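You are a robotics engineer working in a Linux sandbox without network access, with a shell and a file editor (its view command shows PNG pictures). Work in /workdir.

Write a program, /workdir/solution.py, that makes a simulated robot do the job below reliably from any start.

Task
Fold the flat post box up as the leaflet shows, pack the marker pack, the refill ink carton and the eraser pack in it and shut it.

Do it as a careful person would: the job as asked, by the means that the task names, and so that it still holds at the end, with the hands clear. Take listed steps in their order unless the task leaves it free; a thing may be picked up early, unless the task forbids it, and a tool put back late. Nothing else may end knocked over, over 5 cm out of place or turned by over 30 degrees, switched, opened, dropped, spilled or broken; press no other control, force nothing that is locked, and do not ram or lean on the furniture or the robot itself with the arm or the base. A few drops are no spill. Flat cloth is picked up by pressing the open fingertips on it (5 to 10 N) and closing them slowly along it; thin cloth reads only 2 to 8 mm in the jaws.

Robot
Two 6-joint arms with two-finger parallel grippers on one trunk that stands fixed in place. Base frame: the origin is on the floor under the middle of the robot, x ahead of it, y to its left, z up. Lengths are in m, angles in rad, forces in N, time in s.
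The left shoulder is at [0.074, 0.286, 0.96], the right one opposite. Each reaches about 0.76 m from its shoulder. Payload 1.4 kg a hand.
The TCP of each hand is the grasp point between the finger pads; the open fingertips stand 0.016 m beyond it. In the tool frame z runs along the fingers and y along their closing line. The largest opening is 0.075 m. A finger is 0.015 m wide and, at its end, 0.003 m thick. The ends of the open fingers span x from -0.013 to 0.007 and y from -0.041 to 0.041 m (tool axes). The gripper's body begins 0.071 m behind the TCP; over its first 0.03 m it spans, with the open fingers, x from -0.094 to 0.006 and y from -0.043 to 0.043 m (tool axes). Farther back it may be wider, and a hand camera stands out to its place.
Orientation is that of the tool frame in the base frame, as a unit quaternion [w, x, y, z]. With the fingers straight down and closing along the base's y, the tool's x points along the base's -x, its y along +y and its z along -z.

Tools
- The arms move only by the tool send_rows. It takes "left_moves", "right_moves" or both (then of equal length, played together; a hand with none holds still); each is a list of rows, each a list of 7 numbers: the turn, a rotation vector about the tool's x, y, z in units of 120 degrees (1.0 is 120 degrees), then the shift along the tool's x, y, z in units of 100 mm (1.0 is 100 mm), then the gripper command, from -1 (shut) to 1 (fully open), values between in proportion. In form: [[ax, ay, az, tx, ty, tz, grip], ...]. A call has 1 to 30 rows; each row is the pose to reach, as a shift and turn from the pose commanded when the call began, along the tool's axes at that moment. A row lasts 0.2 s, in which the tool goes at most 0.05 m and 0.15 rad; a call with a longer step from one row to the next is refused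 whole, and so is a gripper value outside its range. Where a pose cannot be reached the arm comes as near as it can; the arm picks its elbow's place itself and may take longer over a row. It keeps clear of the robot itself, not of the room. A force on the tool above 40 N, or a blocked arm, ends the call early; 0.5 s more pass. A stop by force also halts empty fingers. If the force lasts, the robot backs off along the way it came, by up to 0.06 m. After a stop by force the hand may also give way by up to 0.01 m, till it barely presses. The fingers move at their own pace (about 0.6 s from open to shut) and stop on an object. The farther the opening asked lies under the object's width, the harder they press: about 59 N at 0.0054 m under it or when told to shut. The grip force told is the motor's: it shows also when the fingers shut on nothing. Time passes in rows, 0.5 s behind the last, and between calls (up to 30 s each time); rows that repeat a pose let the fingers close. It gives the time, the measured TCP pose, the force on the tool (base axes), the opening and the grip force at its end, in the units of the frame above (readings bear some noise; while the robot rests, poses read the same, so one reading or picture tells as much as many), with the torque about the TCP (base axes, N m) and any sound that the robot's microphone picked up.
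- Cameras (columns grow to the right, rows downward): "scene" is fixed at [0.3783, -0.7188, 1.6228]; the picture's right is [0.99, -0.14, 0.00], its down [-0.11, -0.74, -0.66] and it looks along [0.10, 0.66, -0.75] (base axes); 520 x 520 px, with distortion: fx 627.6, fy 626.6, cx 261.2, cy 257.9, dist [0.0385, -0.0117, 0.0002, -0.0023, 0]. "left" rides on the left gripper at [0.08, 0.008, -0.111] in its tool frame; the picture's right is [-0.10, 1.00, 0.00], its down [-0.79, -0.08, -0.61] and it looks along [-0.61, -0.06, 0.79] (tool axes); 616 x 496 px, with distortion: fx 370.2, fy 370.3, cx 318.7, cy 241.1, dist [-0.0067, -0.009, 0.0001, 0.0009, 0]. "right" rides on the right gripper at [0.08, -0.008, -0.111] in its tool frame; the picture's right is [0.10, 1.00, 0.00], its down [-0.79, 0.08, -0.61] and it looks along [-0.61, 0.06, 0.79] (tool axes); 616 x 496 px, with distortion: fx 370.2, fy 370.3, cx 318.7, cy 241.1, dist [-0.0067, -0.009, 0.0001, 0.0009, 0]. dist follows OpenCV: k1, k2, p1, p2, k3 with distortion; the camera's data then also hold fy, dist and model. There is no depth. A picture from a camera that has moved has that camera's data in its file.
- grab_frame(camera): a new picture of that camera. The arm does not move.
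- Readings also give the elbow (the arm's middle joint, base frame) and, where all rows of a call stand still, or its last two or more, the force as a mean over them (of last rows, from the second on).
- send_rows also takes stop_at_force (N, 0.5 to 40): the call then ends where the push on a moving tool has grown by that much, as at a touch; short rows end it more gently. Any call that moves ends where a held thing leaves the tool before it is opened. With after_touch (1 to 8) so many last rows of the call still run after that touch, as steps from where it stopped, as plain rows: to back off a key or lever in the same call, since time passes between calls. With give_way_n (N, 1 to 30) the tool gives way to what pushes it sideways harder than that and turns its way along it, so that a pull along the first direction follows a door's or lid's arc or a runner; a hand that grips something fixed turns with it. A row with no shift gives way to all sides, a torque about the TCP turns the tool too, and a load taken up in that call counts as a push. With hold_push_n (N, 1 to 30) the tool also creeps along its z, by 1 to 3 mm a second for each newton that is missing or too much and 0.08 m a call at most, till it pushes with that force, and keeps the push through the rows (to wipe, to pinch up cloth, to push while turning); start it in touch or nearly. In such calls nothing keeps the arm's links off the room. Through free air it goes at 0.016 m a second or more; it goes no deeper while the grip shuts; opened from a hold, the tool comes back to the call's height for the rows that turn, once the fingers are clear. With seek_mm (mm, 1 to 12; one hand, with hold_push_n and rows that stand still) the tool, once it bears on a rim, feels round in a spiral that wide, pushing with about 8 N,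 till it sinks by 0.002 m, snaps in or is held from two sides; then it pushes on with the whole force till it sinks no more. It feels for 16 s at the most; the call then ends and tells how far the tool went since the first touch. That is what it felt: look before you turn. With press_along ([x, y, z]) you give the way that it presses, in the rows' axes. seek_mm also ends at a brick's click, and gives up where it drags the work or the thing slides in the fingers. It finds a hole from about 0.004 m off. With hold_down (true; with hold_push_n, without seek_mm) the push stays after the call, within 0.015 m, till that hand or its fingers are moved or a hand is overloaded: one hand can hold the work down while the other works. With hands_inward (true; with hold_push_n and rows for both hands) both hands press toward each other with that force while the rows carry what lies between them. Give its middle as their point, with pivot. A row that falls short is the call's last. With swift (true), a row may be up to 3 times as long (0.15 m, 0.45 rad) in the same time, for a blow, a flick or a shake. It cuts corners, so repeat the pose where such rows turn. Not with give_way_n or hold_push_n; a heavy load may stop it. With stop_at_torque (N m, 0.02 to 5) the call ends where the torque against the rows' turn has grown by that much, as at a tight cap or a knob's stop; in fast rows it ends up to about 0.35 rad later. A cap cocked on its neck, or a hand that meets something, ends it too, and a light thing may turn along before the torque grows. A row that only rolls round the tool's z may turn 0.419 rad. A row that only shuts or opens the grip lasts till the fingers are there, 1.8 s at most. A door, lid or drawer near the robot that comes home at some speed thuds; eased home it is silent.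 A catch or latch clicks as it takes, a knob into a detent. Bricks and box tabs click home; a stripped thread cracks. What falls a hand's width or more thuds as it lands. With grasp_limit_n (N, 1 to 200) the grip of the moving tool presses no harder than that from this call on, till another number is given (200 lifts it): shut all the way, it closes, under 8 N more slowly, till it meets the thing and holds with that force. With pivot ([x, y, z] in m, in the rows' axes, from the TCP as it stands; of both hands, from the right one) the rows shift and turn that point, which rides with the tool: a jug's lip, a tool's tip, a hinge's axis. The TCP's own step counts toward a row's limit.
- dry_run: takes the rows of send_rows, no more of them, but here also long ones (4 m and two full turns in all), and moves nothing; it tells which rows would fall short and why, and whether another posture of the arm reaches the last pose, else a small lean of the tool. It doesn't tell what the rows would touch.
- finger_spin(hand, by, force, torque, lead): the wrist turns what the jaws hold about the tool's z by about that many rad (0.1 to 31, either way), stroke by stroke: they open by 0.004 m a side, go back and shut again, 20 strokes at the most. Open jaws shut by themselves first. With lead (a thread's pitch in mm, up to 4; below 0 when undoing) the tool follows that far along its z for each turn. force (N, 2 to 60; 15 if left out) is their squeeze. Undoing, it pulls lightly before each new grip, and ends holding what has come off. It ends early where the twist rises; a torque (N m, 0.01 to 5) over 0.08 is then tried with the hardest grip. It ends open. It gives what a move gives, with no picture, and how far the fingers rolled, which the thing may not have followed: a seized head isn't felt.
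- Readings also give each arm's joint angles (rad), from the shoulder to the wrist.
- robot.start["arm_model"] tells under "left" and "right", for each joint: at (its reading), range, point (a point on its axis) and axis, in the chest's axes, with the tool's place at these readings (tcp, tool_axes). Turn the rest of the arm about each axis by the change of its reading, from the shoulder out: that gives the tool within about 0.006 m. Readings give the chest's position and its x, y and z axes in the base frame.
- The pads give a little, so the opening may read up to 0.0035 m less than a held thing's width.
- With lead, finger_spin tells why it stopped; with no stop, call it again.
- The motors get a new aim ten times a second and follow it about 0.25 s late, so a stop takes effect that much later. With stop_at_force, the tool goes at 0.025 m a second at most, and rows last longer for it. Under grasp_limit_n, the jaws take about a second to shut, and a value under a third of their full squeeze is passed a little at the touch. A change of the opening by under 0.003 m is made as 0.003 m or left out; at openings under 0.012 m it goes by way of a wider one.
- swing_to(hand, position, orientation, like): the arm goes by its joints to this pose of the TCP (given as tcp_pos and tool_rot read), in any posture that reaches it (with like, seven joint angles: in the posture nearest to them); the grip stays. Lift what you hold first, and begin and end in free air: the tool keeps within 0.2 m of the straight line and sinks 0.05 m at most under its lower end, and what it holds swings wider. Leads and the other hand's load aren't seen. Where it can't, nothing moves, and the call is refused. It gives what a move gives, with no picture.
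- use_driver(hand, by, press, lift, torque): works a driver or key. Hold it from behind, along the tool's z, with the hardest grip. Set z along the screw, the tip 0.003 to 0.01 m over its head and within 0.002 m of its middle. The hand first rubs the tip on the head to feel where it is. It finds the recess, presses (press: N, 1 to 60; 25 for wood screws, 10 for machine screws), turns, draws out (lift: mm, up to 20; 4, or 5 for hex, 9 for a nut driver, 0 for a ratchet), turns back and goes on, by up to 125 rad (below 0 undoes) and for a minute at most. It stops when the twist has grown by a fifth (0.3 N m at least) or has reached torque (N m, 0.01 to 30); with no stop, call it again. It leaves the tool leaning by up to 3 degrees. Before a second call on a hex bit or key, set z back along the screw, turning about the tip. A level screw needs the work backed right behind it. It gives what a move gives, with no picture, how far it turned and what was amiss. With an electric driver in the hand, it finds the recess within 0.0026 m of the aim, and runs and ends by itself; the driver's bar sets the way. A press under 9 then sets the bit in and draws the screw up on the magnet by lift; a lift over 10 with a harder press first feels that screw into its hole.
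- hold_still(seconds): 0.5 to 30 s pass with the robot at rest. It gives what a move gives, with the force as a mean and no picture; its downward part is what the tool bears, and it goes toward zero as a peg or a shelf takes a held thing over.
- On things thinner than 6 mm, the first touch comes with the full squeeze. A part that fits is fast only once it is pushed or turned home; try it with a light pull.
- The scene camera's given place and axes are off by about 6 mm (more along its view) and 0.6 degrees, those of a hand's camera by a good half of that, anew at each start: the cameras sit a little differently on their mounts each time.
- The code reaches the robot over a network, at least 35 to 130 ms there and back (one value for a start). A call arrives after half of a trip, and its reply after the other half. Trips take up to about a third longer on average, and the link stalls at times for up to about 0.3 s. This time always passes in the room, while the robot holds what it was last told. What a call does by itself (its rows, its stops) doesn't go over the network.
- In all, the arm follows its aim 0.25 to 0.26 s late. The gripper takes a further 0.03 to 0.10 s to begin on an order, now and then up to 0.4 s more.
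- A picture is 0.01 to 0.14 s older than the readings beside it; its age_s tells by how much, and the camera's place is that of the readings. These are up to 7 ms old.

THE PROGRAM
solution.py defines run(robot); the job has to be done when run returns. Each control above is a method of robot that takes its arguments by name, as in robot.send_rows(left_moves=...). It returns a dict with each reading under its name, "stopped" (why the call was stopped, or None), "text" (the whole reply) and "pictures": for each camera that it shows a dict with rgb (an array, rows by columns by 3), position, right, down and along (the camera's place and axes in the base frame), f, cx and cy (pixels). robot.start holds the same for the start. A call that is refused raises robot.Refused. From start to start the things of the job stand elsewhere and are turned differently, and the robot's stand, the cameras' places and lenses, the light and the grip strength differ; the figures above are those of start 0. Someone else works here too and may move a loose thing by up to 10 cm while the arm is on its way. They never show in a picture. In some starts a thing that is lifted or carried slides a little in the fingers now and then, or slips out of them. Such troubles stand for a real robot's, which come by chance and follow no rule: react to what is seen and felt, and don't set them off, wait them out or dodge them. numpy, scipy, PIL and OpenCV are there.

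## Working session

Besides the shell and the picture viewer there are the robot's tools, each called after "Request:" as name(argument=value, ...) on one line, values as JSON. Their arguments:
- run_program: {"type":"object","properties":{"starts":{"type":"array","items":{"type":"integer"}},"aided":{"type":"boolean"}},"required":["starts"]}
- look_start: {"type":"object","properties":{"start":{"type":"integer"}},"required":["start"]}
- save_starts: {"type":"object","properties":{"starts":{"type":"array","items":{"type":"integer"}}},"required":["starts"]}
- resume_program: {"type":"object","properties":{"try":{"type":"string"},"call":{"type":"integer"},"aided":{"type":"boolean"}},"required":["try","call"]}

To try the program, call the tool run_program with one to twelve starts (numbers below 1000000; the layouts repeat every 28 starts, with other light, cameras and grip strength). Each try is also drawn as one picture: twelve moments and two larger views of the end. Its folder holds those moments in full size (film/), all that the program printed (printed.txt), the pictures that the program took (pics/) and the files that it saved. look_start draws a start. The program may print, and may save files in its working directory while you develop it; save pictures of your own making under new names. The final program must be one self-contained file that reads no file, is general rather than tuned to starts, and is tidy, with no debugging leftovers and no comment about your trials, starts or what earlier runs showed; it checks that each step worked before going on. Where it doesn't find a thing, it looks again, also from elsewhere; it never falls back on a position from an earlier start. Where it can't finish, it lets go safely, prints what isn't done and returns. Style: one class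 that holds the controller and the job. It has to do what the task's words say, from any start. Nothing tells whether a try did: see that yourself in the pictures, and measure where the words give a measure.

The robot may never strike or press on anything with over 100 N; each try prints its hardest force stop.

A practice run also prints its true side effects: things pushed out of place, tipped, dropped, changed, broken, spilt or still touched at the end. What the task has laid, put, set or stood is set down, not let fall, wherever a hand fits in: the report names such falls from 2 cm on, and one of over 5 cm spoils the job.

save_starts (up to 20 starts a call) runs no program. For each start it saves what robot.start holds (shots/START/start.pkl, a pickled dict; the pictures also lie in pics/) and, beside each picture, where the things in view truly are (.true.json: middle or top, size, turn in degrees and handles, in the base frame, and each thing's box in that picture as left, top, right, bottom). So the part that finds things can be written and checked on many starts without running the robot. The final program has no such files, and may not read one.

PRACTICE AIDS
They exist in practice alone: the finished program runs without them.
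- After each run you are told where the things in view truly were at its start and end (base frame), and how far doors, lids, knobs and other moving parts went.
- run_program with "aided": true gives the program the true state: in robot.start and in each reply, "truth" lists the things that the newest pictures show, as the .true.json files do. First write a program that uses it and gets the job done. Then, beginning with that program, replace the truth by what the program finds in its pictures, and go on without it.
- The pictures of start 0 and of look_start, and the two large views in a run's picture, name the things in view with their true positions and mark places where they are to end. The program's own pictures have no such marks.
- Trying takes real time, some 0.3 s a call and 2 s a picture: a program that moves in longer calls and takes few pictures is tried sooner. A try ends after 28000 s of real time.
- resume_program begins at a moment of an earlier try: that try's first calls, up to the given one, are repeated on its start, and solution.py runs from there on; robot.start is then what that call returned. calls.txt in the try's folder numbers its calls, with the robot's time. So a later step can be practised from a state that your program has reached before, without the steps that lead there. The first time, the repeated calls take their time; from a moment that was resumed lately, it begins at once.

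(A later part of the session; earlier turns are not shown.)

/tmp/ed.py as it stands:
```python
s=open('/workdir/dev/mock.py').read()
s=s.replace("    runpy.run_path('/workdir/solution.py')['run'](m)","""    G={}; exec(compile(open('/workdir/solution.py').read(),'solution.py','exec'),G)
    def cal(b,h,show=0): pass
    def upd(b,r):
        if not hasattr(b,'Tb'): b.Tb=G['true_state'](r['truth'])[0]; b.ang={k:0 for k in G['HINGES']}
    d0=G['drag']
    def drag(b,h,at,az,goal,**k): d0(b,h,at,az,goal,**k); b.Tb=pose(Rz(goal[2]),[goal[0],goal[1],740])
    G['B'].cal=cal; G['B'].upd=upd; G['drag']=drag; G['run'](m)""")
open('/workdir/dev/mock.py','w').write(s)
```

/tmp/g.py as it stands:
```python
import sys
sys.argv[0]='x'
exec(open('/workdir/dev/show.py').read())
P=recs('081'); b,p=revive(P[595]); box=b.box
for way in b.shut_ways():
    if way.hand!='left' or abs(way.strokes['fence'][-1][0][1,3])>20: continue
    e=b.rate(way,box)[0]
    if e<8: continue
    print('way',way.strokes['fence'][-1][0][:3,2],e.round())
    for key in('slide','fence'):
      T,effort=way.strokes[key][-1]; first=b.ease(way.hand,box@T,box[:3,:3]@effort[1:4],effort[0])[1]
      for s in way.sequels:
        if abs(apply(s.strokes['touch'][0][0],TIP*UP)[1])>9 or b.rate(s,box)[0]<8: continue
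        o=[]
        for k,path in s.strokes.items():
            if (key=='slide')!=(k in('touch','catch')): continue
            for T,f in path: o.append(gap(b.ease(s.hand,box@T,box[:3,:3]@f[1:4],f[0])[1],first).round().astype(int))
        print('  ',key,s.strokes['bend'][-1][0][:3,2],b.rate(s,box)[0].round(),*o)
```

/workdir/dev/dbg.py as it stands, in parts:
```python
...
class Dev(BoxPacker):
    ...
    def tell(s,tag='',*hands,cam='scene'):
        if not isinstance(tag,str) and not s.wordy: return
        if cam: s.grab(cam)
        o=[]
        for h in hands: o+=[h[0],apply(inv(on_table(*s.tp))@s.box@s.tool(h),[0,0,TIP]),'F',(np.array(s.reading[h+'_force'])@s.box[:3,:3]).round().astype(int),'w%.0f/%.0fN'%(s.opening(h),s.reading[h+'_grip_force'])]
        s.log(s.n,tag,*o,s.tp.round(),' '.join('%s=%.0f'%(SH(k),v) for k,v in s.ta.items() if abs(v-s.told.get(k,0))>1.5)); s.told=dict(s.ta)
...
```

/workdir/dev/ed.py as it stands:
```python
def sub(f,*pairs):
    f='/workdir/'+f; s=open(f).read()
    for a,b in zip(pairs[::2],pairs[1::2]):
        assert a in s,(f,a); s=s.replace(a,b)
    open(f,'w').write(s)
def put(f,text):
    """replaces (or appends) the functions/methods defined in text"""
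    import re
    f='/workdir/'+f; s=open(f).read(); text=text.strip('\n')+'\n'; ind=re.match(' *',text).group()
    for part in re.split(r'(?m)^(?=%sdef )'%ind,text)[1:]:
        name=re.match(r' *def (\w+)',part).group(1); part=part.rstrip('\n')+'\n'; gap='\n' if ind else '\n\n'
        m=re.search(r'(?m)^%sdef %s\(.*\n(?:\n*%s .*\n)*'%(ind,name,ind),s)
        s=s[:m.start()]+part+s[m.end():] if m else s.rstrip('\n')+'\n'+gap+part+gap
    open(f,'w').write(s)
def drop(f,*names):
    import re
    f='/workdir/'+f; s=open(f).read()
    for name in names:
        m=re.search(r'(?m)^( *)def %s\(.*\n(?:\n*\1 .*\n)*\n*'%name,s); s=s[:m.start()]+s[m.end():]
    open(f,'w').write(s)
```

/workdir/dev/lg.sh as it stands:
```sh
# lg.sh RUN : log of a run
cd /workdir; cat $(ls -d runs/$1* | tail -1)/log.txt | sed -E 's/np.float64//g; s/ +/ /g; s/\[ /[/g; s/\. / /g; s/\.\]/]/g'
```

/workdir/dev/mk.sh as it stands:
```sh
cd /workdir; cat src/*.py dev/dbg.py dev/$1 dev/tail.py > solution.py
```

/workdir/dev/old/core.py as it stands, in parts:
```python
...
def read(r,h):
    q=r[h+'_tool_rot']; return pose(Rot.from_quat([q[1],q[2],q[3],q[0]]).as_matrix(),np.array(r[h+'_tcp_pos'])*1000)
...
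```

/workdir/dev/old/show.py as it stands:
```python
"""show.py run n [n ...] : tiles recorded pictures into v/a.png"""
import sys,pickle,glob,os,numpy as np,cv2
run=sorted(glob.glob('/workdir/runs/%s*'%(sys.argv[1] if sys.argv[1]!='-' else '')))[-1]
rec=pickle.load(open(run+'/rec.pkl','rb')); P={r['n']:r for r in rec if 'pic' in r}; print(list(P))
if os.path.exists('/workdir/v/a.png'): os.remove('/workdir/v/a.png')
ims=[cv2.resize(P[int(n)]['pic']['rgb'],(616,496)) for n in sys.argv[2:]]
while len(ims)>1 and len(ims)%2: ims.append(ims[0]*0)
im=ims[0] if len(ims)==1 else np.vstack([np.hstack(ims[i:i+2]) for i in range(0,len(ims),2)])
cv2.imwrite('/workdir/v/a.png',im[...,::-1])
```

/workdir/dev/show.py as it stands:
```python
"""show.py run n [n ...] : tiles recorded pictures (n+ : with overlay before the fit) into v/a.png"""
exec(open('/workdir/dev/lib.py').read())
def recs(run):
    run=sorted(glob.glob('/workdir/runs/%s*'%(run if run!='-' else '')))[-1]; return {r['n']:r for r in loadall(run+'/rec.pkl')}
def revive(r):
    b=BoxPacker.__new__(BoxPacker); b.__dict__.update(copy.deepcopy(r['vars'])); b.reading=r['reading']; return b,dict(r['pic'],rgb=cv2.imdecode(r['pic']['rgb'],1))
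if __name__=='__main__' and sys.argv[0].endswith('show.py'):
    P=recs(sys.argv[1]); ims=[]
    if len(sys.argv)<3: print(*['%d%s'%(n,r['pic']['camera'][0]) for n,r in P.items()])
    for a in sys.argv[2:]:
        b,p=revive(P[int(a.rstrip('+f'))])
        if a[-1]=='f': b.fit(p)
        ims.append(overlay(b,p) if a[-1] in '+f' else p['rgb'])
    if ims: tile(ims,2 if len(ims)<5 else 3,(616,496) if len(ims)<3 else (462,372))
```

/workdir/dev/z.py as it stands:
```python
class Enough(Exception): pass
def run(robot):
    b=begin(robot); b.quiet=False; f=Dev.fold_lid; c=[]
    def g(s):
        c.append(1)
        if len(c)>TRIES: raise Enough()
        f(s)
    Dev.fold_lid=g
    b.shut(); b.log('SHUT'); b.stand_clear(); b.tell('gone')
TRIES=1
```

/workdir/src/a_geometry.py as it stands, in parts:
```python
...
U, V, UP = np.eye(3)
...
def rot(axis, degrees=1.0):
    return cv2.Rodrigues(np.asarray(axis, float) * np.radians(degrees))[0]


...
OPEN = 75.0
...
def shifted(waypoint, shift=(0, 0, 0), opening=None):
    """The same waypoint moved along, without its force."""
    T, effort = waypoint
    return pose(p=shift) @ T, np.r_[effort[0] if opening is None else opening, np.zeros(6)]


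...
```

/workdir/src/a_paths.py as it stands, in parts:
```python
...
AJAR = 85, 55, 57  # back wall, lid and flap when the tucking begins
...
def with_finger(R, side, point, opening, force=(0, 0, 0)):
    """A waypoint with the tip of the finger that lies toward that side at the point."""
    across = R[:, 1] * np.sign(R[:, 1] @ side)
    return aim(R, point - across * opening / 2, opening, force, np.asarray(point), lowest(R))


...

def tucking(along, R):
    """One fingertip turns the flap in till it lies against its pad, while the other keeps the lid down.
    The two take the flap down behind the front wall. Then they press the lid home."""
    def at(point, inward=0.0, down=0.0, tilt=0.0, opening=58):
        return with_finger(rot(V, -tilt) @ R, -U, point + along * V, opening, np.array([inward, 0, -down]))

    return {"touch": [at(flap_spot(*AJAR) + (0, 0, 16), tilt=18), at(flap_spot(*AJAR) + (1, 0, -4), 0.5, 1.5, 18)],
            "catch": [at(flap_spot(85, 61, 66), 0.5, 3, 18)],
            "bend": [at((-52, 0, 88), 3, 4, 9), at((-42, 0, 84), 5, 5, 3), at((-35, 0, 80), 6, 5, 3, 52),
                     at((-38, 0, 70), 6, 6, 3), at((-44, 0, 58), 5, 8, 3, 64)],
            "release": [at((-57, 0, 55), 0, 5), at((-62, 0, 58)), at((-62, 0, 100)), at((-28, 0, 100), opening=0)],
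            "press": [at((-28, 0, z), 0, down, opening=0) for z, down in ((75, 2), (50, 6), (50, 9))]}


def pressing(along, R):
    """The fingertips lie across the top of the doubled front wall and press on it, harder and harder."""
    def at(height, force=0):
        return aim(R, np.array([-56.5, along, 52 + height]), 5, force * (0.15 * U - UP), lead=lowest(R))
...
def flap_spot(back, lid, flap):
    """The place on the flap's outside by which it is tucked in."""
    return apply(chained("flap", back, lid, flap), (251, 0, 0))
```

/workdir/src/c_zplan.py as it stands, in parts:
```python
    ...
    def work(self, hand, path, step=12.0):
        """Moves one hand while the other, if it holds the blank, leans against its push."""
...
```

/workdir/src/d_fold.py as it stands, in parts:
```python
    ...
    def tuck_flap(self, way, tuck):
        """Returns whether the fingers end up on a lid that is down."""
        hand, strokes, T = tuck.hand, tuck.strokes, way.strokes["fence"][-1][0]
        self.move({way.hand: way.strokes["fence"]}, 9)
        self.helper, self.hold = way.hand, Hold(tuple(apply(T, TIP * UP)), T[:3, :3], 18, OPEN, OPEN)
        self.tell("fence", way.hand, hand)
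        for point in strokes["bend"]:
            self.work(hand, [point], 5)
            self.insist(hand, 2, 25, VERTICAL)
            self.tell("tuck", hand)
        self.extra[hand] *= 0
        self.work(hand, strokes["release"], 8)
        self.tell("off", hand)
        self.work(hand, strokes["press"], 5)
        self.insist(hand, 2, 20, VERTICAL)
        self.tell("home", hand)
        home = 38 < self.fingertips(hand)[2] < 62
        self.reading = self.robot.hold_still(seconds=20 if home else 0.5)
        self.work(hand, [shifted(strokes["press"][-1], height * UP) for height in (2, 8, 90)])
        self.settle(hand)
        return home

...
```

```bash
cd /workdir && cat > /tmp/e.py <<'E'
exec(open('/workdir/dev/ed.py').read())
put('src/a_paths.py','''
def tucking(along, R):
    """The front fingertip turns the flap in till it lies against its pad, and takes it down behind
    the front wall. The rear one keeps the lid down meanwhile, and then presses it home."""
    def front(point, inward=0.0, down=0.0, tilt=3.0, opening=58):
        return with_finger(rot(V, -tilt) @ R, -U, point + along * V, opening, np.array([inward, 0, -down]))

    def rear(u, z, down=0.0):
        return with_finger(rot(V, 3) @ R, U, (u, along, z), OPEN, -down * UP)

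    return {"touch": [front(flap_spot(*AJAR) + 16 * UP, tilt=18), front(flap_spot(*AJAR) + (1, 0, -4), 0.5, 1.5, 18)],
            "catch": [front(flap_spot(85, 61, 66), 0.5, 3, 18)],
            "bend": [front((-52, 0, 88), 3, 4, 9), front((-42, 0, 84), 5, 5), front((-35, 0, 80), 6, 5, opening=52),
                     front((-38, 0, 70), 6, 6), front((-44, 0, 58), 4, 8, opening=60), rear(14, 52, 10)],
            "hop": [rear(14, 54), rear(12, 66), rear(-28, 70)], "press": [rear(-28, 50, 4), rear(-28, 50, 9)],
            "release": [rear(-28, z) for z in (52, 58, 120)]}
''')
sub('src/d_fold.py','''        self.work(hand, strokes["release"], 8)
        self.tell("off", hand)''','''        self.work(hand, strokes["hop"], 8)
        self.tell("hop", hand)''','''self.work(hand, [shifted(strokes["press"][-1], height * UP) for height in (2, 8, 90)])''','self.work(hand, strokes["release"])')
E
python /tmp/e.py; python /tmp/g.py | sed -n 6,9p; sh dev/mk.sh z.py; for a in "080_start4 637" "080_start7 685"; do timeout 300 python dev/mock.py $a 2>&1 | tail -12; done
```

```text
   fence [-0.1 -0.3 -1. ] 44.0 [50 57] [36 33] [34 27] [28 19] [28 27] [24 35] [24 40] [29 40] [68 78] [62 76] [62 75] [62 75] [65 78] [86 83]
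   fence [-0.  -0.5 -0.9] 46.0 [51 56] [37 33] [35 27] [29 19] [29 28] [25 38] [25 39] [30 45] [69 84] [63 75] [63 77] [64 76] [66 78] [87 91]
   fence [-0.1 -0.3 -1. ] 53.0 [52 58] [39 36] [36 30] [29 22] [29 28] [25 36] [25 38] [30 44] [69 82] [63 75] [63 75] [64 75] [66 78] [88 87]
   fence [-0.  -0.5 -0.9] 56.0 [54 58] [40 36] [38 31] [32 24] [32 32] [28 41] [28 38] [33 44] [71 83] [66 76] [66 79] [67 75] [69 78] [89 97]
resumed 080_start4 637
way lid left [-0.6 -0.  -0.8]
639 == shut
662 REFIND
SHUT
 mock ok 667 calls 51.4 s
resumed 080_start7 685
carry to [414. 160. 107.] left 16 10 
way lid left [-0.6 -0.  -0.8] [-55.5  40. ] [ 0.6 -0.3 -0.7]
698 == shut
call 708 arms gap 11
call 709 arms gap 9
721 REFIND
SHUT
 mock ok 726 calls 83.6 s
```

Request:
resume_program(try="080_start7", call=685, aided=true)

```text
start 7: the program ran to its end; ended at 1590 s after 69 calls; force stops 0; side effects: none; picture: runs/086_start7/film.png
truly, at the start (base frame, m): flat post box middle [0.388, 0.288, 0.741], turned -58.0 degrees; marker pack middle [0.516, -0.147, 0.758], turned -157.0 degrees; flat post box inside top [0.389, 0.289, 0.743], turned -58.0 degrees; refill ink carton middle [0.504, -0.06, 0.76], turned -164.0 degrees; eraser pack middle [0.448, 0.004, 0.757], turned -152.0 degrees; flat post box front wall middle [0.315, 0.243, 0.741], turned to -0.0 degrees (shut 90.0, open 0.0); flat post box wall top middle [0.292, 0.228, 0.741], turned to -0.0 degrees (shut 90.0, open 0.0); flat post box inner wall middle [0.269, 0.214, 0.741], turned to -0.0 degrees (shut 90.0, open 0.0); flat post box right front ear middle [0.375, 0.144, 0.741], turned to -0.0 degrees (shut 90.0, open 0.0); flat post box left front ear middle [0.252, 0.34, 0.741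], turned to -0.0 degrees (shut 90.0, open 0.0); flat post box right side middle [0.449, 0.19, 0.741], turned to 0.0 degrees (shut 90.0, open 0.0); flat post box left side middle [0.327, 0.386, 0.741], turned to 0.0 degrees (shut 90.0, open 0.0); flat post box back wall middle [0.461, 0.333, 0.741], turned to -0.0 degrees (shut 90.0, open 0.0); flat post box right back ear middle [0.521, 0.235, 0.741], turned to 0.0 degrees (shut 90.0, open 0.0); flat post box left back ear middle [0.399, 0.431, 0.741], turned to 0.0 degrees (shut 90.0, open 0.0); flat post box lid middle [0.529, 0.376, 0.741], turned to -0.0 degrees (shut 90.0, open 0.0)
truly, at the end (base frame, m): flat post box middle [0.424, 0.116, 0.741], turned 21.0 degrees; marker pack middle [0.417, 0.144, 0.752], turned -156.0 degrees; flat post box inside top [0.423, 0.117, 0.743], turned 21.0 degrees; refill ink carton middle [0.396, 0.086, 0.754], turned -159.0 degrees; eraser pack middle [0.471, 0.113, 0.751], turned -160.0 degrees; flat post box lid flap middle [0.405, 0.166, 0.899], turned to 48.6 degrees (shut 90.0, open 0.0); flat post box left lid wing middle [0.321, 0.145, 0.833], turned to 94.7 degrees (shut 90.0, open 0.0); flat post box lid middle [0.395, 0.192, 0.834], turned to 50.6 degrees (shut 90.0, open 0.0); flat post box left back ear middle [0.342, 0.148, 0.766], turned to 86.6 degrees (shut 90.0, open 0.0); flat post box right lid wing middle [0.482, 0.206, 0.833], turned to 91.4 degrees (shut 90.0, open 0.0); flat post box left side middle [0.338, 0.083, 0.766], turned to 89.4 degrees (shut 90.0, open 0.0); flat post box back wall middle [0.397, 0.188, 0.76], turned to 50.5 degrees (shut 90.0, open 0.0); flat post box wall top middle [0.445, 0.061, 0.79], turned to 77.9 degrees (shut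 90.0, open 0.0); flat post box left front ear middle [0.387, 0.039, 0.766], turned to 89.6 degrees (shut 90.0, open 0.0); flat post box inner wall middle [0.444, 0.065, 0.767], turned to 101.0 degrees (shut 90.0, open 0.0); flat post box right back ear middle [0.463, 0.195, 0.766], turned to 86.2 degrees (shut 90.0, open 0.0)
truly, parts that move: flat post box front wall turns from 90 (shut) to 0 (open) degrees: -0 at the start, -0 to 90.6 on the way, 89.5 at the end; flat post box wall top turns from 90 (shut) to 0 (open) degrees: -0 at the start, -0 to 77.9 on the way, 77.9 at the end; flat post box inner wall turns from 90 (shut) to 0 (open) degrees: -0 at the start, -0 to 101.4 on the way, 101 at the end; flat post box right front ear turns from 90 (shut) to 0 (open) degrees: -0 at the start, -0 to 90.1 on the way, 89.6 at the end; flat post box left front ear turns from 90 (shut) to 0 (open) degrees: -0 at the start, -0 to 90.1 on the way, 89.6 at the end; flat post box right side turns from 90 (shut) to 0 (open) degrees: 0 at the start, 0 to 89 on the way, 89 at the end; flat post box left side turns from 90 (shut) to 0 (open) degrees: 0 at the start, 0 to 89.6 on the way, 89.4 at the end; flat post box back wall turns from 90 (shut) to 0 (open) degrees: -0 at the start, -0 to 90.5 on the way, 50.5 at the end
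```

```bash
cd /workdir && sh dev/lg.sh 086 | sed 's/top=[^ ]* inner=[^ ]*//' | tail -n +6 | head -40
```

```text
697 look r 0.67 [3 9 -0] 
701 look l 0.59 [8 6 0] 
702 == shut
711 half l [39.6 -6.1 77.4] F [3 2 4] w0/44N r [-47.7 32.6 52 ] F [-3 1 17] w8/0N [410 154 107] back=90 rbe=90 lbe=90 lid=46
713 slid l [34.9 -6.1 81.1] F [3 1 -2] w0/44N r [-48.3 32.6 52.1] F [-3 3 17] w8/0N [410 154 107] 
716 look r 0.56 [6 3 -0]  back=84(90) lid=52(46) flap=55(58) rbe=84(90)
719 touch r [-14.3 4.1 129.5] F [0 -1 3] w58/0N [412 151 107] lid=46 flap=68
721 catch r [-24.2 4.2 104 ] F [-4 6 1] w58/1N [412 151 107] lid=57 flap=75
724 fence l [107.6 -7.2 10.6] F [3 -1 18] w74/0N r [-25.1 4 103.4] F [-1 2 2] w58/0N [412 151 107] 
728 tuck r [-18.6 6.5 95.6] F [-5 3 0] w58/0N [412 150 107] lid=59 flap=82
730 tuck r [-1.6 10.3 92 ] F [-8 6 1] w58/0N [410 148 105] back=83 lid=61 flap=101
734 tuck r [3.7 9.8 86.1] F [-4 0 3] w52/2N [410 147 105] lid=63 flap=117
736 tuck r [7.8 10.1 76.2] F [-8 5 5] w58/2N [410 147 105] lid=66 flap=122
740 tuck r [4.6 9.9 68.5] F [-1 -1 16] w59/3N [410 148 105] lid=70 flap=123
742 tuck r [-4.7 7.7 57.8] F [-3 5 16] w75/3N [411 149 105] back=86 lid=81 flap=104
744 hop r [-21.5 3.6 79 ] F [6 -6 0] w74/0N [423 119 109] back=89 lid=67 flap=72
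746 home r [-27.1 5.6 56.6] F [1 -1 13] w74/0N [423 119 109] back=90 lid=85 flap=35
748 REFIND
752 look s 0.79 [6 9 -0] back=52(50) lid=50(51) flap=50?(49)
754 look l 0.76 [5 8 -0]  back=50(50) lid=50(51) flap=58?(49)
CRASH Enough() [('run', 1960), ('run', 1955), ('shut', 1610), ('g', 1952)]
```

```bash
cd /workdir && cat > /tmp/e.py <<'E'
exec(open('/workdir/dev/ed.py').read())
put('src/a_paths.py','''
def tucking(along, R):
    """The front fingertip turns the flap in till it lies against its pad, and takes it down behind
    the front wall. It leaves outward, as it would pull the flap up again. The rear one presses the lid home."""
    def front(point, tilt, inward=0.0, down=0.0, opening=66):
        return with_finger(rot(V, -tilt) @ R, -U, point + along * V, opening, np.array([inward, 0, -down]))

    def rear(z, down=0.0):
        return with_finger(R, U, (-28, along, z), 66, -down * UP)

    return {"touch": [front(flap_spot(*AJAR) + 16 * UP, 18, opening=58), front(flap_spot(*AJAR) + (1, 0, -4), 18, 0.5, 1.5, 58)],
            "catch": [front(flap_spot(85, 61, 66), 18, 0.5, 3, 58)],
            "bend": [front((-52, 0, 88), 9, 3, 4), front((-42, 0, 84), 1, 5, 5), front((-38, 0, 79), -2, 5.5, 5),
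                     front((-41, 0, 68), 3, 5.5, 5), front((-44, 0, 54), 11, 5, 5)],
            "hop": [front((-55, 0, 54), 11, 0, 1), front((-78, 0, 70), 11), rear(92)],
            "press": [rear(70, 2), rear(50, 5), rear(50, 9)], "release": [rear(z) for z in (52, 58, 120)]}
''')
sub('src/a_paths.py','(251, 0, 0)','(248, 0, 0)')
E
python /tmp/e.py; python /tmp/g.py | sed -n 6,9p; sh dev/mk.sh z.py; for a in "080_start4 637" "080_start7 685"; do timeout 300 python dev/mock.py $a 2>&1 | tail -12; done
```

```text
   fence [ 0.2 -0.3 -0.9] 42.0 [43 50] [27 22] [19 12] [23 16] [28 23] [38 52] [65 78] [77 82] [71 86] [64 78] [64 78] [65 77] [67 80] [87 87]
   fence [ 0.2 -0.5 -0.9] 45.0 [44 50] [28 25] [20 14] [24 16] [29 23] [39 52] [65 78] [78 89] [71 85] [66 78] [66 80] [66 78] [68 81] [87 95]
   fence [ 0.2 -0.3 -0.9] 53.0 [45 52] [30 27] [20 17] [24 19] [32 25] [42 51] [67 77] [78 86] [71 85] [66 77] [66 78] [66 77] [68 80] [89 91]
   fence [ 0.2 -0.5 -0.9] 56.0 [47 52] [32 28] [24 18] [27 20] [34 27] [43 51] [69 77] [80 92] [73 86] [69 79] [69 82] [69 77] [71 80] [ 89 101]
resumed 080_start4 637
way lid left [-0.6 -0.  -0.8]
639 == shut
661 REFIND
SHUT
 mock ok 666 calls 52.2 s
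resumed 080_start7 685
carry to [439. 285. 239.] left 16 14 
way lid right [-0.5 -0.4 -0.7] [-55.5 -40. ] [ 0.6  0.5 -0.6]
700 == shut
call 710 arms gap 5
call 711 arms gap 6
722 REFIND
SHUT
 mock ok 728 calls 91.4 s
```

Request:
resume_program(try="080_start7", call=685, aided=true)

```text
start 7: the program ran to its end; ended at 1609 s after 72 calls; force stops 0; side effects: none; picture: runs/087_start7/film.png
truly, at the start (base frame, m): flat post box middle [0.388, 0.288, 0.741], turned -58.0 degrees; marker pack middle [0.516, -0.147, 0.758], turned -157.0 degrees; flat post box inside top [0.389, 0.289, 0.743], turned -58.0 degrees; refill ink carton middle [0.504, -0.06, 0.76], turned -164.0 degrees; eraser pack middle [0.448, 0.004, 0.757], turned -152.0 degrees; flat post box front wall middle [0.315, 0.243, 0.741], turned to -0.0 degrees (shut 90.0, open 0.0); flat post box wall top middle [0.292, 0.228, 0.741], turned to -0.0 degrees (shut 90.0, open 0.0); flat post box inner wall middle [0.269, 0.214, 0.741], turned to -0.0 degrees (shut 90.0, open 0.0); flat post box right front ear middle [0.375, 0.144, 0.741], turned to -0.0 degrees (shut 90.0, open 0.0); flat post box left front ear middle [0.252, 0.34, 0.741], turned to -0.0 degrees (shut 90.0, open 0.0); flat post box right side middle [0.449, 0.19, 0.741], turned to 0.0 degrees (shut 90.0, open 0.0); flat post box left side middle [0.327, 0.386, 0.741], turned to 0.0 degrees (shut 90.0, open 0.0); flat post box back wall middle [0.461, 0.333, 0.741], turned to -0.0 degrees (shut 90.0, open 0.0); flat post box right back ear middle [0.521, 0.235, 0.741], turned to 0.0 degrees (shut 90.0, open 0.0); flat post box left back ear middle [0.399, 0.431, 0.741], turned to 0.0 degrees (shut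 90.0, open 0.0); flat post box lid middle [0.529, 0.376, 0.741], turned to -0.0 degrees (shut 90.0, open 0.0)
truly, at the end (base frame, m): flat post box middle [0.432, 0.279, 0.741], turned 150.0 degrees; flat post box inside top [0.431, 0.277, 0.743], turned 150.0 degrees; flat post box right side middle [0.353, 0.325, 0.766], turned to 89.8 degrees (shut 90.0, open 0.0); flat post box right lid wing middle [0.355, 0.318, 0.768], turned to 92.2 degrees (shut 90.0, open 0.0); flat post box wall top middle [0.462, 0.329, 0.79], turned to 77.6 degrees (shut 90.0, open 0.0); flat post box right back ear middle [0.347, 0.261, 0.766], turned to 89.4 degrees (shut 90.0, open 0.0); flat post box front wall middle [0.463, 0.332, 0.766], turned to 89.6 degrees (shut 90.0, open 0.0); flat post box inner wall middle [0.46, 0.326, 0.767], turned to 101.3 degrees (shut 90.0, open 0.0); flat post box lid flap middle [0.458, 0.322, 0.763], turned to 83.9 degrees (shut 90.0, open 0.0); flat post box lid middle [0.429, 0.273, 0.786], turned to 95.7 degrees (shut 90.0, open 0.0); flat post box back wall middle [0.401, 0.225, 0.766], turned to 87.6 degrees (shut 90.0, open 0.0); flat post box left side middle [0.511, 0.232, 0.766], turned to 89.8 degrees (shut 90.0, open 0.0)
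truly, parts that move: flat post box front wall turns from 90 (shut) to 0 (open) degrees: -0 at the start, -0 to 90.6 on the way, 89.6 at the end; flat post box wall top turns from 90 (shut) to 0 (open) degrees: -0 at the start, -0 to 77.6 on the way, 77.6 at the end; flat post box inner wall turns from 90 (shut) to 0 (open) degrees: -0 at the start, -0 to 101.4 on the way, 101.3 at the end; flat post box right front ear turns from 90 (shut) to 0 (open) degrees: -0 at the start, -0 to 90.1 on the way, 89.6 at the end; flat post box left front ear turns from 90 (shut) to 0 (open) degrees: -0 at the start, -0 to 90 on the way, 90 at the end; flat post box right side turns from 90 (shut) to 0 (open) degrees: 0 at the start, 0 to 89.8 on the way, 89.8 at the end; flat post box left side turns from 90 (shut) to 0 (open) degrees: 0 at the start, 0 to 89.8 on the way, 89.8 at the end; flat post box back wall turns from 90 (shut) to 0 (open) degrees: -0 at the start, -0 to 90.5 on the way, 87.6 at the end
```

```bash
cd /workdir && sh dev/lg.sh 087 | sed 's/top=[^ ]* inner=[^ ]*//' | tail -n +6 | head -40
```

```text
697 look l 0.65 [8 10 -0] 
702 look r 0.67 [8 14 -1] 
703 == shut
713 half r [19.8 -7.2 79 ] F [0 0 3] w0/44N l [-68.5 -34 54.4] F [-5 0 15] w7/0N [430 274 -121] back=90 rbe=90 lbe=90 lid=53
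715 slid r [18.8 -6.2 78.5] F [14 0 2] w0/44N l [-69.7 -34.4 54.4] F [0 0 15] w7/0N [430 274 -121] 
718 look l 0.78 [9 12 -0]  flap=59(58) rbe=84(90)
721 touch l [-35.4 -10.6 113.9] F [0 0 3] w58/0N [431 275 -121] lid=56 flap=68
723 catch l [-37.4 -11.5 106.6] F [2 -1 3] w58/0N [430 274 -121] lid=60 flap=71
726 fence r [93 -3.7 10.4] F [3 1 21] w75/0N l [-37.9 -11.2 106.4] F [2 1 3] w58/0N [430 274 -121] flap=73
729 tuck l [-27.5 -10.9 93.9] F [1 -3 -1] w67/1N [430 274 -120] back=86 lid=64 flap=82
731 tuck l [-15.9 -10.9 85.8] F [-7 4 1] w67/1N [430 275 -120] back=84 flap=103
733 tuck l [-12.2 -11.1 78.6] F [-7 3 1] w67/2N [430 275 -120] lid=67 flap=111
737 tuck l [-15.2 -11.3 71.4] F [-2 0 -1] w67/2N [430 275 -120] lid=73 flap=113
740 tuck l [-19.1 -10.9 66.1] F [-1 -1 2] w67/2N [430 275 -120] lid=77
742 hop l [-70.8 -6.3 97.9] F [-4 3 -1] w67/0N [433 279 -120] flap=93
746 home l [-72.1 -10.1 49 ] F [0 1 4] w67/0N [433 279 -121] back=88 lid=96 flap=84
748 REFIND
753 look s 0.68 [4 -0 -0]  back=95(88) lid=87(96) flap=84?(84) rbe=84(89)
755 look l 0.64 [7 4 -0]  back=88(88) lid=106(96) flap=84?(84) rbe=84(89)
755 spot marker l FAILED in [28 -3 12] 3 0
755 spot refill l FAILED
755 spot eraser l FAILED in [-19 -43 11] -1 0
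SHUT
757 gone [432 279 -120] 
```

```bash
cd /workdir && cat > /tmp/e.py <<'E'
exec(open('/workdir/dev/ed.py').read())
sub('src/a_paths.py','(248, 0, 0)','(246, 0, 0)','(-52, 0, 88), 9','(-52, 0, 87), 9','(-42, 0, 84), 1','(-42, 0, 82), 1','(-38, 0, 79), -2','(-38, 0, 77), -2','(-41, 0, 68), 3','(-41, 0, 66), 3','(-44, 0, 54), 11','(-44, 0, 49), 11','(-55, 0, 54), 11','(-55, 0, 51), 11')
E
python /tmp/e.py; sh dev/mk.sh z.py; cp -r src bak/src9
```

```text
(no output)
```

Request:
resume_program(try="080_start4", call=637, aided=true)

```text
start 4: the program ran to its end; ended at 1339 s after 54 calls; force stops 0; side effects: none; picture: runs/088_start4/film.png
truly, at the start (base frame, m): flat post box middle [0.514, 0.118, 0.741], turned 5.0 degrees; marker pack middle [0.581, -0.189, 0.758], turned -55.0 degrees; flat post box inside top [0.514, 0.12, 0.743], turned 5.0 degrees; refill ink carton middle [0.499, -0.219, 0.76], turned -62.0 degrees; eraser pack middle [0.448, -0.288, 0.757], turned -50.0 degrees; flat post box left side middle [0.398, 0.108, 0.741], turned to 0.0 degrees (shut 90.0, open 0.0); goods work board middle [0.51, -0.236, 0.744], turned -57.0 degrees; flat post box left back ear middle [0.391, 0.193, 0.741], turned to 0.0 degrees (shut 90.0, open 0.0); flat post box left front ear middle [0.406, 0.021, 0.741], turned to -0.0 degrees (shut 90.0, open 0.0); flat post box left lid wing middle [0.395, 0.278, 0.741], turned to 0.0 degrees (shut 90.0, open 0.0); flat post box back wall middle [0.506, 0.204, 0.741], turned to -0.0 degrees (shut 90.0, open 0.0); flat post box inner wall middle [0.526, -0.021, 0.741], turned to -0.0 degrees (shut 90.0, open 0.0); flat post box front wall middle [0.521, 0.033, 0.741], turned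 to -0.0 degrees (shut 90.0, open 0.0); flat post box wall top middle [0.524, 0.006, 0.741], turned to -0.0 degrees (shut 90.0, open 0.0); flat post box lid middle [0.499, 0.284, 0.741], turned to -0.0 degrees (shut 90.0, open 0.0); flat post box lid flap middle [0.493, 0.36, 0.741], turned to 0.0 degrees (shut 90.0, open 0.0)
truly, at the end (base frame, m): flat post box middle [0.441, -0.013, 0.741], turned 23.0 degrees; marker pack middle [0.424, 0.015, 0.752], turned 25.0 degrees; flat post box inside top [0.44, -0.011, 0.743], turned 23.0 degrees; refill ink carton middle [0.419, -0.041, 0.754], turned -157.0 degrees; eraser pack middle [0.482, -0.013, 0.751], turned 23.0 degrees; goods work board middle [0.51, -0.236, 0.744], turned -57.0 degrees
truly, parts that move: flat post box left side turns from 90 (shut) to 0 (open) degrees: 0 at the start, 0 to 154.3 on the way, 90.3 at the end; flat post box left back ear turns from 90 (shut) to 0 (open) degrees: 0 at the start, -54 to 162 on the way, 89.4 at the end; flat post box left front ear turns from 90 (shut) to 0 (open) degrees: -0 at the start, -54 to 161.8 on the way, 89.6 at the end; flat post box left lid wing turns from 90 (shut) to 0 (open) degrees: 0 at the start, 0 to 172 on the way, 92.5 at the end; flat post box back wall turns from 90 (shut) to 0 (open) degrees: -0 at the start, -1.7 to 90.5 on the way, 87.6 at the end; flat post box inner wall turns from 90 (shut) to 0 (open) degrees: -0 at the start, -0.8 to 109.4 on the way, 99.3 at the end; flat post box front wall turns from 90 (shut) to 0 (open) degrees: -0 at the start, -3.1 to 90.8 on the way, 89.5 at the end; flat post box wall top turns from 90 (shut) to 0 (open) degrees: -0 at the start, -0.1 to 96.3 on the way, 79.7 at the end
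```

Request:
resume_program(try="080_start8", call=722, aided=true)

```text
start 8: the program ran to its end; ended at 1558 s after 53 calls; force stops 0; side effects: none; picture: runs/089_start8/film.png
truly, at the start (base frame, m): flat post box middle [0.418, 0.266, 0.741], turned -87.0 degrees; marker pack middle [0.47, -0.135, 0.758], turned 133.0 degrees; flat post box inside top [0.42, 0.266, 0.743], turned -87.0 degrees; refill ink carton middle [0.547, -0.094, 0.76], turned 126.0 degrees; eraser pack middle [0.588, -0.019, 0.757], turned 138.0 degrees; flat post box front wall middle [0.333, 0.261, 0.741], turned to -0.0 degrees (shut 90.0, open 0.0); flat post box wall top middle [0.305, 0.259, 0.741], turned to -0.0 degrees (shut 90.0, open 0.0); flat post box inner wall middle [0.278, 0.258, 0.741], turned to -0.0 degrees (shut 90.0, open 0.0); flat post box left front ear middle [0.324, 0.376, 0.741], turned to -0.0 degrees (shut 90.0, open 0.0); flat post box left side middle [0.412, 0.381, 0.741], turned to 0.0 degrees (shut 90.0, open 0.0); flat post box back wall middle [0.504, 0.271, 0.741], turned to -0.0 degrees (shut 90.0, open 0.0); flat post box right front ear middle [0.338, 0.146, 0.741], turned to -0.0 degrees (shut 90.0, open 0.0); flat post box right side middle [0.425, 0.15, 0.741], turned to 0.0 degrees (shut 90.0, open 0.0); flat post box left back ear middle [0.497, 0.386, 0.741], turned to 0.0 degrees (shut 90.0, open 0.0); flat post box right back ear middle [0.51, 0.155, 0.741], turned to 0.0 degrees (shut 90.0, open 0.0); flat post box lid middle [0.584, 0.275, 0.741], turned to -0.0 degrees (shut 90.0, open 0.0)
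truly, at the end (base frame, m): flat post box middle [0.432, 0.104, 0.741], turned 17.0 degrees; marker pack middle [0.419, 0.131, 0.752], turned -162.0 degrees; refill ink carton middle [0.408, 0.077, 0.754], turned -162.0 degrees; flat post box lid flap middle [0.416, 0.157, 0.9], turned to 52.5 degrees (shut 90.0, open 0.0); flat post box left lid wing middle [0.331, 0.141, 0.835], turned to 94.3 degrees (shut 90.0, open 0.0); flat post box lid middle [0.408, 0.183, 0.835], turned to 48.3 degrees (shut 90.0, open 0.0); flat post box left back ear middle [0.353, 0.143, 0.765], turned to 87.0 degrees (shut 90.0, open 0.0); flat post box left side middle [0.344, 0.078, 0.766], turned to 89.9 degrees (shut 90.0, open 0.0); flat post box back wall middle [0.41, 0.178, 0.76], turned to 51.4 degrees (shut 90.0, open 0.0); flat post box wall top middle [0.449, 0.048, 0.79], turned to 81.6 degrees (shut 90.0, open 0.0); flat post box left front ear middle [0.389, 0.03, 0.766], turned to 89.6 degrees (shut 90.0, open 0.0); flat post box inner wall middle [0.448, 0.052, 0.767], turned to 97.5 degrees (shut 90.0, open 0.0); flat post box front wall middle [0.45, 0.045, 0.766], turned to 89.5 degrees (shut 90.0, open 0.0); flat post box right side middle [0.52, 0.131, 0.766], turned to 88.9 degrees (shut 90.0, open 0.0); goods work board middle [0.534, -0.079, 0.744], turned 131.0 degrees
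truly, parts that move: flat post box front wall turns from 90 (shut) to 0 (open) degrees: -0 at the start, -2.1 to 95.2 on the way, 89.5 at the end; flat post box wall top turns from 90 (shut) to 0 (open) degrees: -0 at the start, -0.1 to 97.3 on the way, 81.6 at the end; flat post box inner wall turns from 90 (shut) to 0 (open) degrees: -0 at the start, -0 to 108.7 on the way, 97.5 at the end; flat post box left front ear turns from 90 (shut) to 0 (open) degrees: -0 at the start, -21 to 150.7 on the way, 89.6 at the end; flat post box left side turns from 90 (shut) to 0 (open) degrees: 0 at the start, 0 to 144 on the way, 89.9 at the end; flat post box back wall turns from 90 (shut) to 0 (open) degrees: -0 at the start, -0.7 to 90.5 on the way, 51.4 at the end; flat post box right front ear turns from 90 (shut) to 0 (open) degrees: -0 at the start, -28 to 161 on the way, 89.6 at the end; flat post box right side turns from 90 (shut) to 0 (open) degrees: 0 at the start, 0 to 147 on the way, 88.9 at the end
```

```bash
cd /workdir && for r in 088 089; do sh dev/lg.sh $r | sed 's/top=[^ ]* inner=[^ ]*//' | grep -v spot | tail -n +5 | head -30; done
```

```text
649 half l [27.4 5.1 75.9] F [5 4 4] w0/41N r [-64 -1.3 52.3] F [-2 1 16] w6/0N [439 -5 114] lbe=90 back=90 lid=48 rbe=90
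651 slid l [26 5.6 78.4] F [6 3 2] w0/42N r [-64.9 -1.4 52.3] F [-1 0 16] w6/0N [439 -5 114] 
654 look r 0.65 [-1 -13 -0] back=84(90) lid=53(48) flap=53(56)
657 touch r [-24.8 16.8 128.8] F [-2 1 3] w58/0N [439 -6 114] flap=64
659 catch r [-35.5 16.8 107.4] F [0 -1 4] w58/0N [439 -6 114] lid=58 flap=72
662 fence l [95.1 5.8 13.2] F [5 0 22] w74/0N r [-35.5 16.6 107.2] F [0 0 4] w58/0N [439 -6 114] 
666 tuck r [-26.6 18.3 91.4] F [-3 0 -4] w67/1N [439 -7 113] back=88 lid=64 flap=82
669 tuck r [-10.3 19.1 88.4] F [-4 2 4] w67/1N [438 -9 112] back=83 flap=102
671 tuck r [-8.5 19.6 81.9] F [-6 2 3] w68/2N [438 -9 112] lid=67 flap=109
673 tuck r [-12.2 19.2 72.1] F [-2 -2 3] w68/2N [438 -9 111] lid=72 flap=112
675 tuck r [-17.8 19.5 56.5] F [-3 6 4] w68/2N [437 -9 111] lid=81 flap=109
677 hop r [-65.6 11.7 96.8] F [-1 2 -3] w67/0N [441 -13 113] lid=78 flap=93
681 home r [-69.1 15.6 48.8] F [-1 1 6] w67/0N [441 -13 113] back=88 lid=96 flap=84
683 REFIND
687 look s 0.79 [-1 -5 -1] back=88 lid=88 flap=84?
689 look r 0.73 [-1 -6 -0] back=105(88) lid=80(96) flap=78(84)
SHUT
691 gone [441 -13 113] 
734 half l [29.4 5.8 77.9] F [5 3 5] w0/44N r [-57.1 42.7 52 ] F [-3 -1 18] w7/0N [413 122 106] back=90 rs=89 lbe=90 rbe=90 lid=52
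736 slid l [26 6.9 82.3] F [2 -1 -4] w0/43N r [-57.4 42.6 52 ] F [-3 0 18] w7/0N [413 122 106] lid=50
739 look r 0.59 [-2 -7 -1] back=85(90) flap=55(56) rbe=83(90)
742 touch r [-21.2 13.8 127 ] F [0 0 4] w58/0N [413 120 106] flap=64
744 catch r [-30.4 13 105.5] F [1 -1 4] w58/0N [413 120 106] lid=59 flap=71
747 fence l [100 3.1 13.7] F [5 -2 20] w75/0N r [-30.8 13.5 104.8] F [0 1 3] w58/0N [413 120 106] 
751 tuck r [-23.2 17.6 90 ] F [-5 4 -1] w67/0N [413 119 105] back=88 lid=64 flap=81
753 tuck r [-5.8 20.4 88.8] F [-9 7 1] w67/1N [413 118 105] back=83 flap=100
757 tuck r [-2.4 20.4 78.6] F [-6 1 3] w67/1N [412 117 104] lid=66 flap=108
759 tuck r [-4.2 20.3 71.2] F [3 -6 2] w67/1N [412 118 104] lid=71 flap=112
761 tuck r [-8.9 20 59.7] F [1 -5 4] w68/1N [412 118 104] lid=78
763 hop r [-53.9 12 99.5] F [0 0 1] w64/0N [418 113 106] back=88 lid=63 flap=64
767 home r [-58 16.4 63.1] F [-3 6 23] w67/0N [427 123 106] back=87 lid=85 flap=51
769 REFIND
773 look s 0.74 [-2 1 1] back=51(51) lid=51(48) flap=54(52)
775 look l 0.68 [-2 -1 -0] back=52(51) lid=48(48) flap=46?(52)
CRASH Enough() [('run', 1960), ('run', 1955), ('shut', 1610), ('g', 1952)]
```

```bash
cd /workdir && cat > /tmp/e.py <<'E'
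exec(open('/workdir/dev/ed.py').read())
put('src/a_paths.py','''
def tucking(along, R):
    """The front fingertip turns the flap in till it lies against its pad, and takes it down behind the
    front wall, while the rear one keeps the lid from rising. The pad leaves outward, as it would pull
    the flap up again. Then the rear finger presses the lid home."""
    def front(point, tilt, inward=0.0, down=0.0, opening=55):
        return with_finger(rot(V, -tilt) @ R, -U, point + along * V, opening, np.array([inward, 0, -down]))

    def rear(z, down=0.0):
        return with_finger(R, U, (-28, along, z), 66, -down * UP)

    return {"touch": [front(flap_spot(*AJAR) + 16 * UP, 18), front(flap_spot(*AJAR) + (1, 0, -4), 18, 0.5, 1.5)],
            "catch": [front(flap_spot(85, 61, 66), 18, 0.5, 3)],
            "bend": [front((-52, 0, 87), 9, 3, 4), front((-42, 0, 82), 1, 5, 5), front((-38, 0, 77), -1, 5.5, 5),
                     front((-41, 0, 66), 6, 5.5, 5), front((-44, 0, 51), 15, 5, 6)],
            "hop": [front((-58, 0, 52), 15, 0, 3, 66), front((-72, 0, 54), 15, opening=74), front((-88, 0, 70), 15, opening=74), rear(92)],
            "press": [rear(70, 2), rear(50, 5), rear(50, 9)], "release": [rear(z) for z in (52, 58, 120)]}
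''')
E
python /tmp/e.py; sh dev/mk.sh z.py; for a in "080_start8 722"; do timeout 300 python dev/mock.py $a 2>&1 | tail -12; done
```

```text
resumed 080_start8 722
way lid left [-0.6 -0.  -0.8]
724 == shut
call 734 arms gap 4
call 735 arms gap 5
746 REFIND
SHUT
 mock ok 751 calls 52.2 s
```

Request:
resume_program(try="080_start8", call=722, aided=true)

```text
start 8: the program ran to its end; ended at 1586 s after 54 calls; force stops 0; side effects: none; picture: runs/090_start8/film.png
truly, at the start (base frame, m): flat post box middle [0.418, 0.266, 0.741], turned -87.0 degrees; marker pack middle [0.47, -0.135, 0.758], turned 133.0 degrees; flat post box inside top [0.42, 0.266, 0.743], turned -87.0 degrees; refill ink carton middle [0.547, -0.094, 0.76], turned 126.0 degrees; eraser pack middle [0.588, -0.019, 0.757], turned 138.0 degrees; flat post box front wall middle [0.333, 0.261, 0.741], turned to -0.0 degrees (shut 90.0, open 0.0); flat post box wall top middle [0.305, 0.259, 0.741], turned to -0.0 degrees (shut 90.0, open 0.0); flat post box inner wall middle [0.278, 0.258, 0.741], turned to -0.0 degrees (shut 90.0, open 0.0); flat post box left front ear middle [0.324, 0.376, 0.741], turned to -0.0 degrees (shut 90.0, open 0.0); flat post box left side middle [0.412, 0.381, 0.741], turned to 0.0 degrees (shut 90.0, open 0.0); flat post box back wall middle [0.504, 0.271, 0.741], turned to -0.0 degrees (shut 90.0, open 0.0); flat post box right front ear middle [0.338, 0.146, 0.741], turned to -0.0 degrees (shut 90.0, open 0.0); flat post box right side middle [0.425, 0.15, 0.741], turned to 0.0 degrees (shut 90.0, open 0.0); flat post box left back ear middle [0.497, 0.386, 0.741], turned to 0.0 degrees (shut 90.0, open 0.0); flat post box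 right back ear middle [0.51, 0.155, 0.741], turned to 0.0 degrees (shut 90.0, open 0.0); flat post box lid middle [0.584, 0.275, 0.741], turned to -0.0 degrees (shut 90.0, open 0.0)
truly, at the end (base frame, m): flat post box middle [0.427, 0.117, 0.741], turned 16.0 degrees; flat post box back wall middle [0.41, 0.178, 0.766], turned to 86.6 degrees (shut 90.0, open 0.0); flat post box left back ear middle [0.349, 0.156, 0.765], turned to 89.4 degrees (shut 90.0, open 0.0)
truly, parts that move: flat post box front wall turns from 90 (shut) to 0 (open) degrees: -0 at the start, -0 to 90.6 on the way, 89.4 at the end; flat post box wall top turns from 90 (shut) to 0 (open) degrees: -0 at the start, -0 to 81.7 on the way, 81.7 at the end; flat post box inner wall turns from 90 (shut) to 0 (open) degrees: -0 at the start, -0 to 97.5 on the way, 97.4 at the end; flat post box left front ear turns from 90 (shut) to 0 (open) degrees: -0 at the start, -0 to 90.1 on the way, 89.6 at the end; flat post box left side turns from 90 (shut) to 0 (open) degrees: 0 at the start, 0 to 89.9 on the way, 89.9 at the end; flat post box back wall turns from 90 (shut) to 0 (open) degrees: -0 at the start, -0 to 90.5 on the way, 86.6 at the end; flat post box right front ear turns from 90 (shut) to 0 (open) degrees: -0 at the start, -0 to 90 on the way, 89.6 at the end; flat post box right side turns from 90 (shut) to 0 (open) degrees: 0 at the start, 0 to 88.9 on the way, 88.9 at the end
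```

```bash
cd /workdir && for r in 090; do sh dev/lg.sh $r | sed 's/top=[^ ]* inner=[^ ]*//' | grep -v spot | tail -n +8 | head -30; done
```

```text
741 touch r [-23.2 0.3 124.7] F [-3 4 3] w54/0N [414 121 106] flap=67
743 catch r [-30.6 -0.1 105.7] F [1 -1 5] w54/0N [413 121 106] lid=58 flap=74
746 fence l [100.3 3.3 13.4] F [5 0 20] w75/0N r [-31.5 -0.5 105.3] F [0 0 3] w54/0N [413 121 106] 
750 tuck r [-29.5 2.3 91 ] F [-5 3 -1] w55/0N [413 121 106] lid=65 flap=75
752 tuck r [-16.3 4 86.9] F [-8 4 2] w55/0N [413 120 105] back=86 flap=97
756 tuck r [-10.6 4.6 82.8] F [-6 1 5] w55/2N [412 118 104] back=84 lid=68 flap=104
758 tuck r [-14.2 4.1 72.8] F [-4 1 2] w55/2N [412 118 104] lid=74 flap=109
760 tuck r [-18.3 3.7 59.4] F [3 -7 2] w55/2N [412 119 104] lid=82
762 hop r [-53.6 -2.9 94.4] F [-6 7 -1] w66/0N [417 107 106] lid=77 flap=93
766 home r [-55.9 0.3 61.7] F [-3 4 21] w66/0N [428 118 106] lid=85
768 REFIND
772 look s 0.78 [-3 1 -1] back=88(87) lid=83 flap=84?
774 look l 0.68 [-3 -1 -1] back=86(87) lid=81(85) flap=84?(92)
SHUT
776 gone [427 117 106] 
```

```bash
cd /workdir; grep -n "^GOODS" -A3 src/*.py; grep spot runs/080_start8/log.txt | tail -5; grep spot runs/090_start8/log.txt; for s in 1 4 7; do grep spot runs/080_start$s/log.txt | tail -3; done; python dev/show.py 089 775; cp v/a.png v/b.png; python dev/show.py 090 774; python -c "
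import cv2,numpy as np
cv2.imwrite('v/a.png',np.hstack([cv2.imread('v/b.png'),cv2.imread('v/a.png')]))"
```

```text
src/a_hunt.py:8:GOODS = {"marker pack": (142, 42, 18), "refill ink carton": (72, 26, 22), "eraser pack": (66, 34, 17)}
src/a_hunt.py-9-CORNERS = np.array(list(product((-0.5, 0.5), (-0.5, 0.5), (0, 1))))
src/a_hunt.py-10-FACES = [(0, 1, 3, 2), (4, 6, 7, 5), (0, 4, 5, 1), (2, 3, 7, 6), (0, 2, 6, 4), (1, 5, 7, 3)]
src/a_hunt.py-11-HUES = dict(zip(GOODS, ((228, 16), (356, 14), (138, 28))))
686 spot eraser r [-4. -7.  0.]
691 spot eraser r [-2. -6. -1.]
707 spot marker l [ 0. -2.  0.] in [30.  4. 12.] 1 0
707 spot refill l [-1. -4.  1.] in [-20.  31.  14.] 0 0
707 spot eraser l [ 2. -4. -2.] in [-19. -52.  11.] -3 0
774 spot marker l FAILED
774 spot refill l FAILED
774 spot eraser l FAILED
579 spot marker l [-1. -1.  0.] in [29. -0. 12.] -1 0
579 spot eraser l [-32.  15.  87.] in [-19. -49.  11.] 0 0
579 spot refill l [-2. -2.  0.] in [-18.  32.  14.] 0 0
624 spot marker r [ 0. -8.  0.] in [31.  5. 12.] 2 0
624 spot eraser r [-28. -12. -78.] in [-17. -38.  11.] 0 0
624 spot refill r [-1. -9.  1.] in [-17.  31.  14.] 0 0
677 spot refill l [ 8.  5. -3.] in [-18.  36.  14.] 0 0
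677 spot eraser l [-10.  16.  87.] in [-19. -42.  11.] -1 0
677 spot marker l [ 7.  5. -1.] in [28. -4. 12.] 3 0
```

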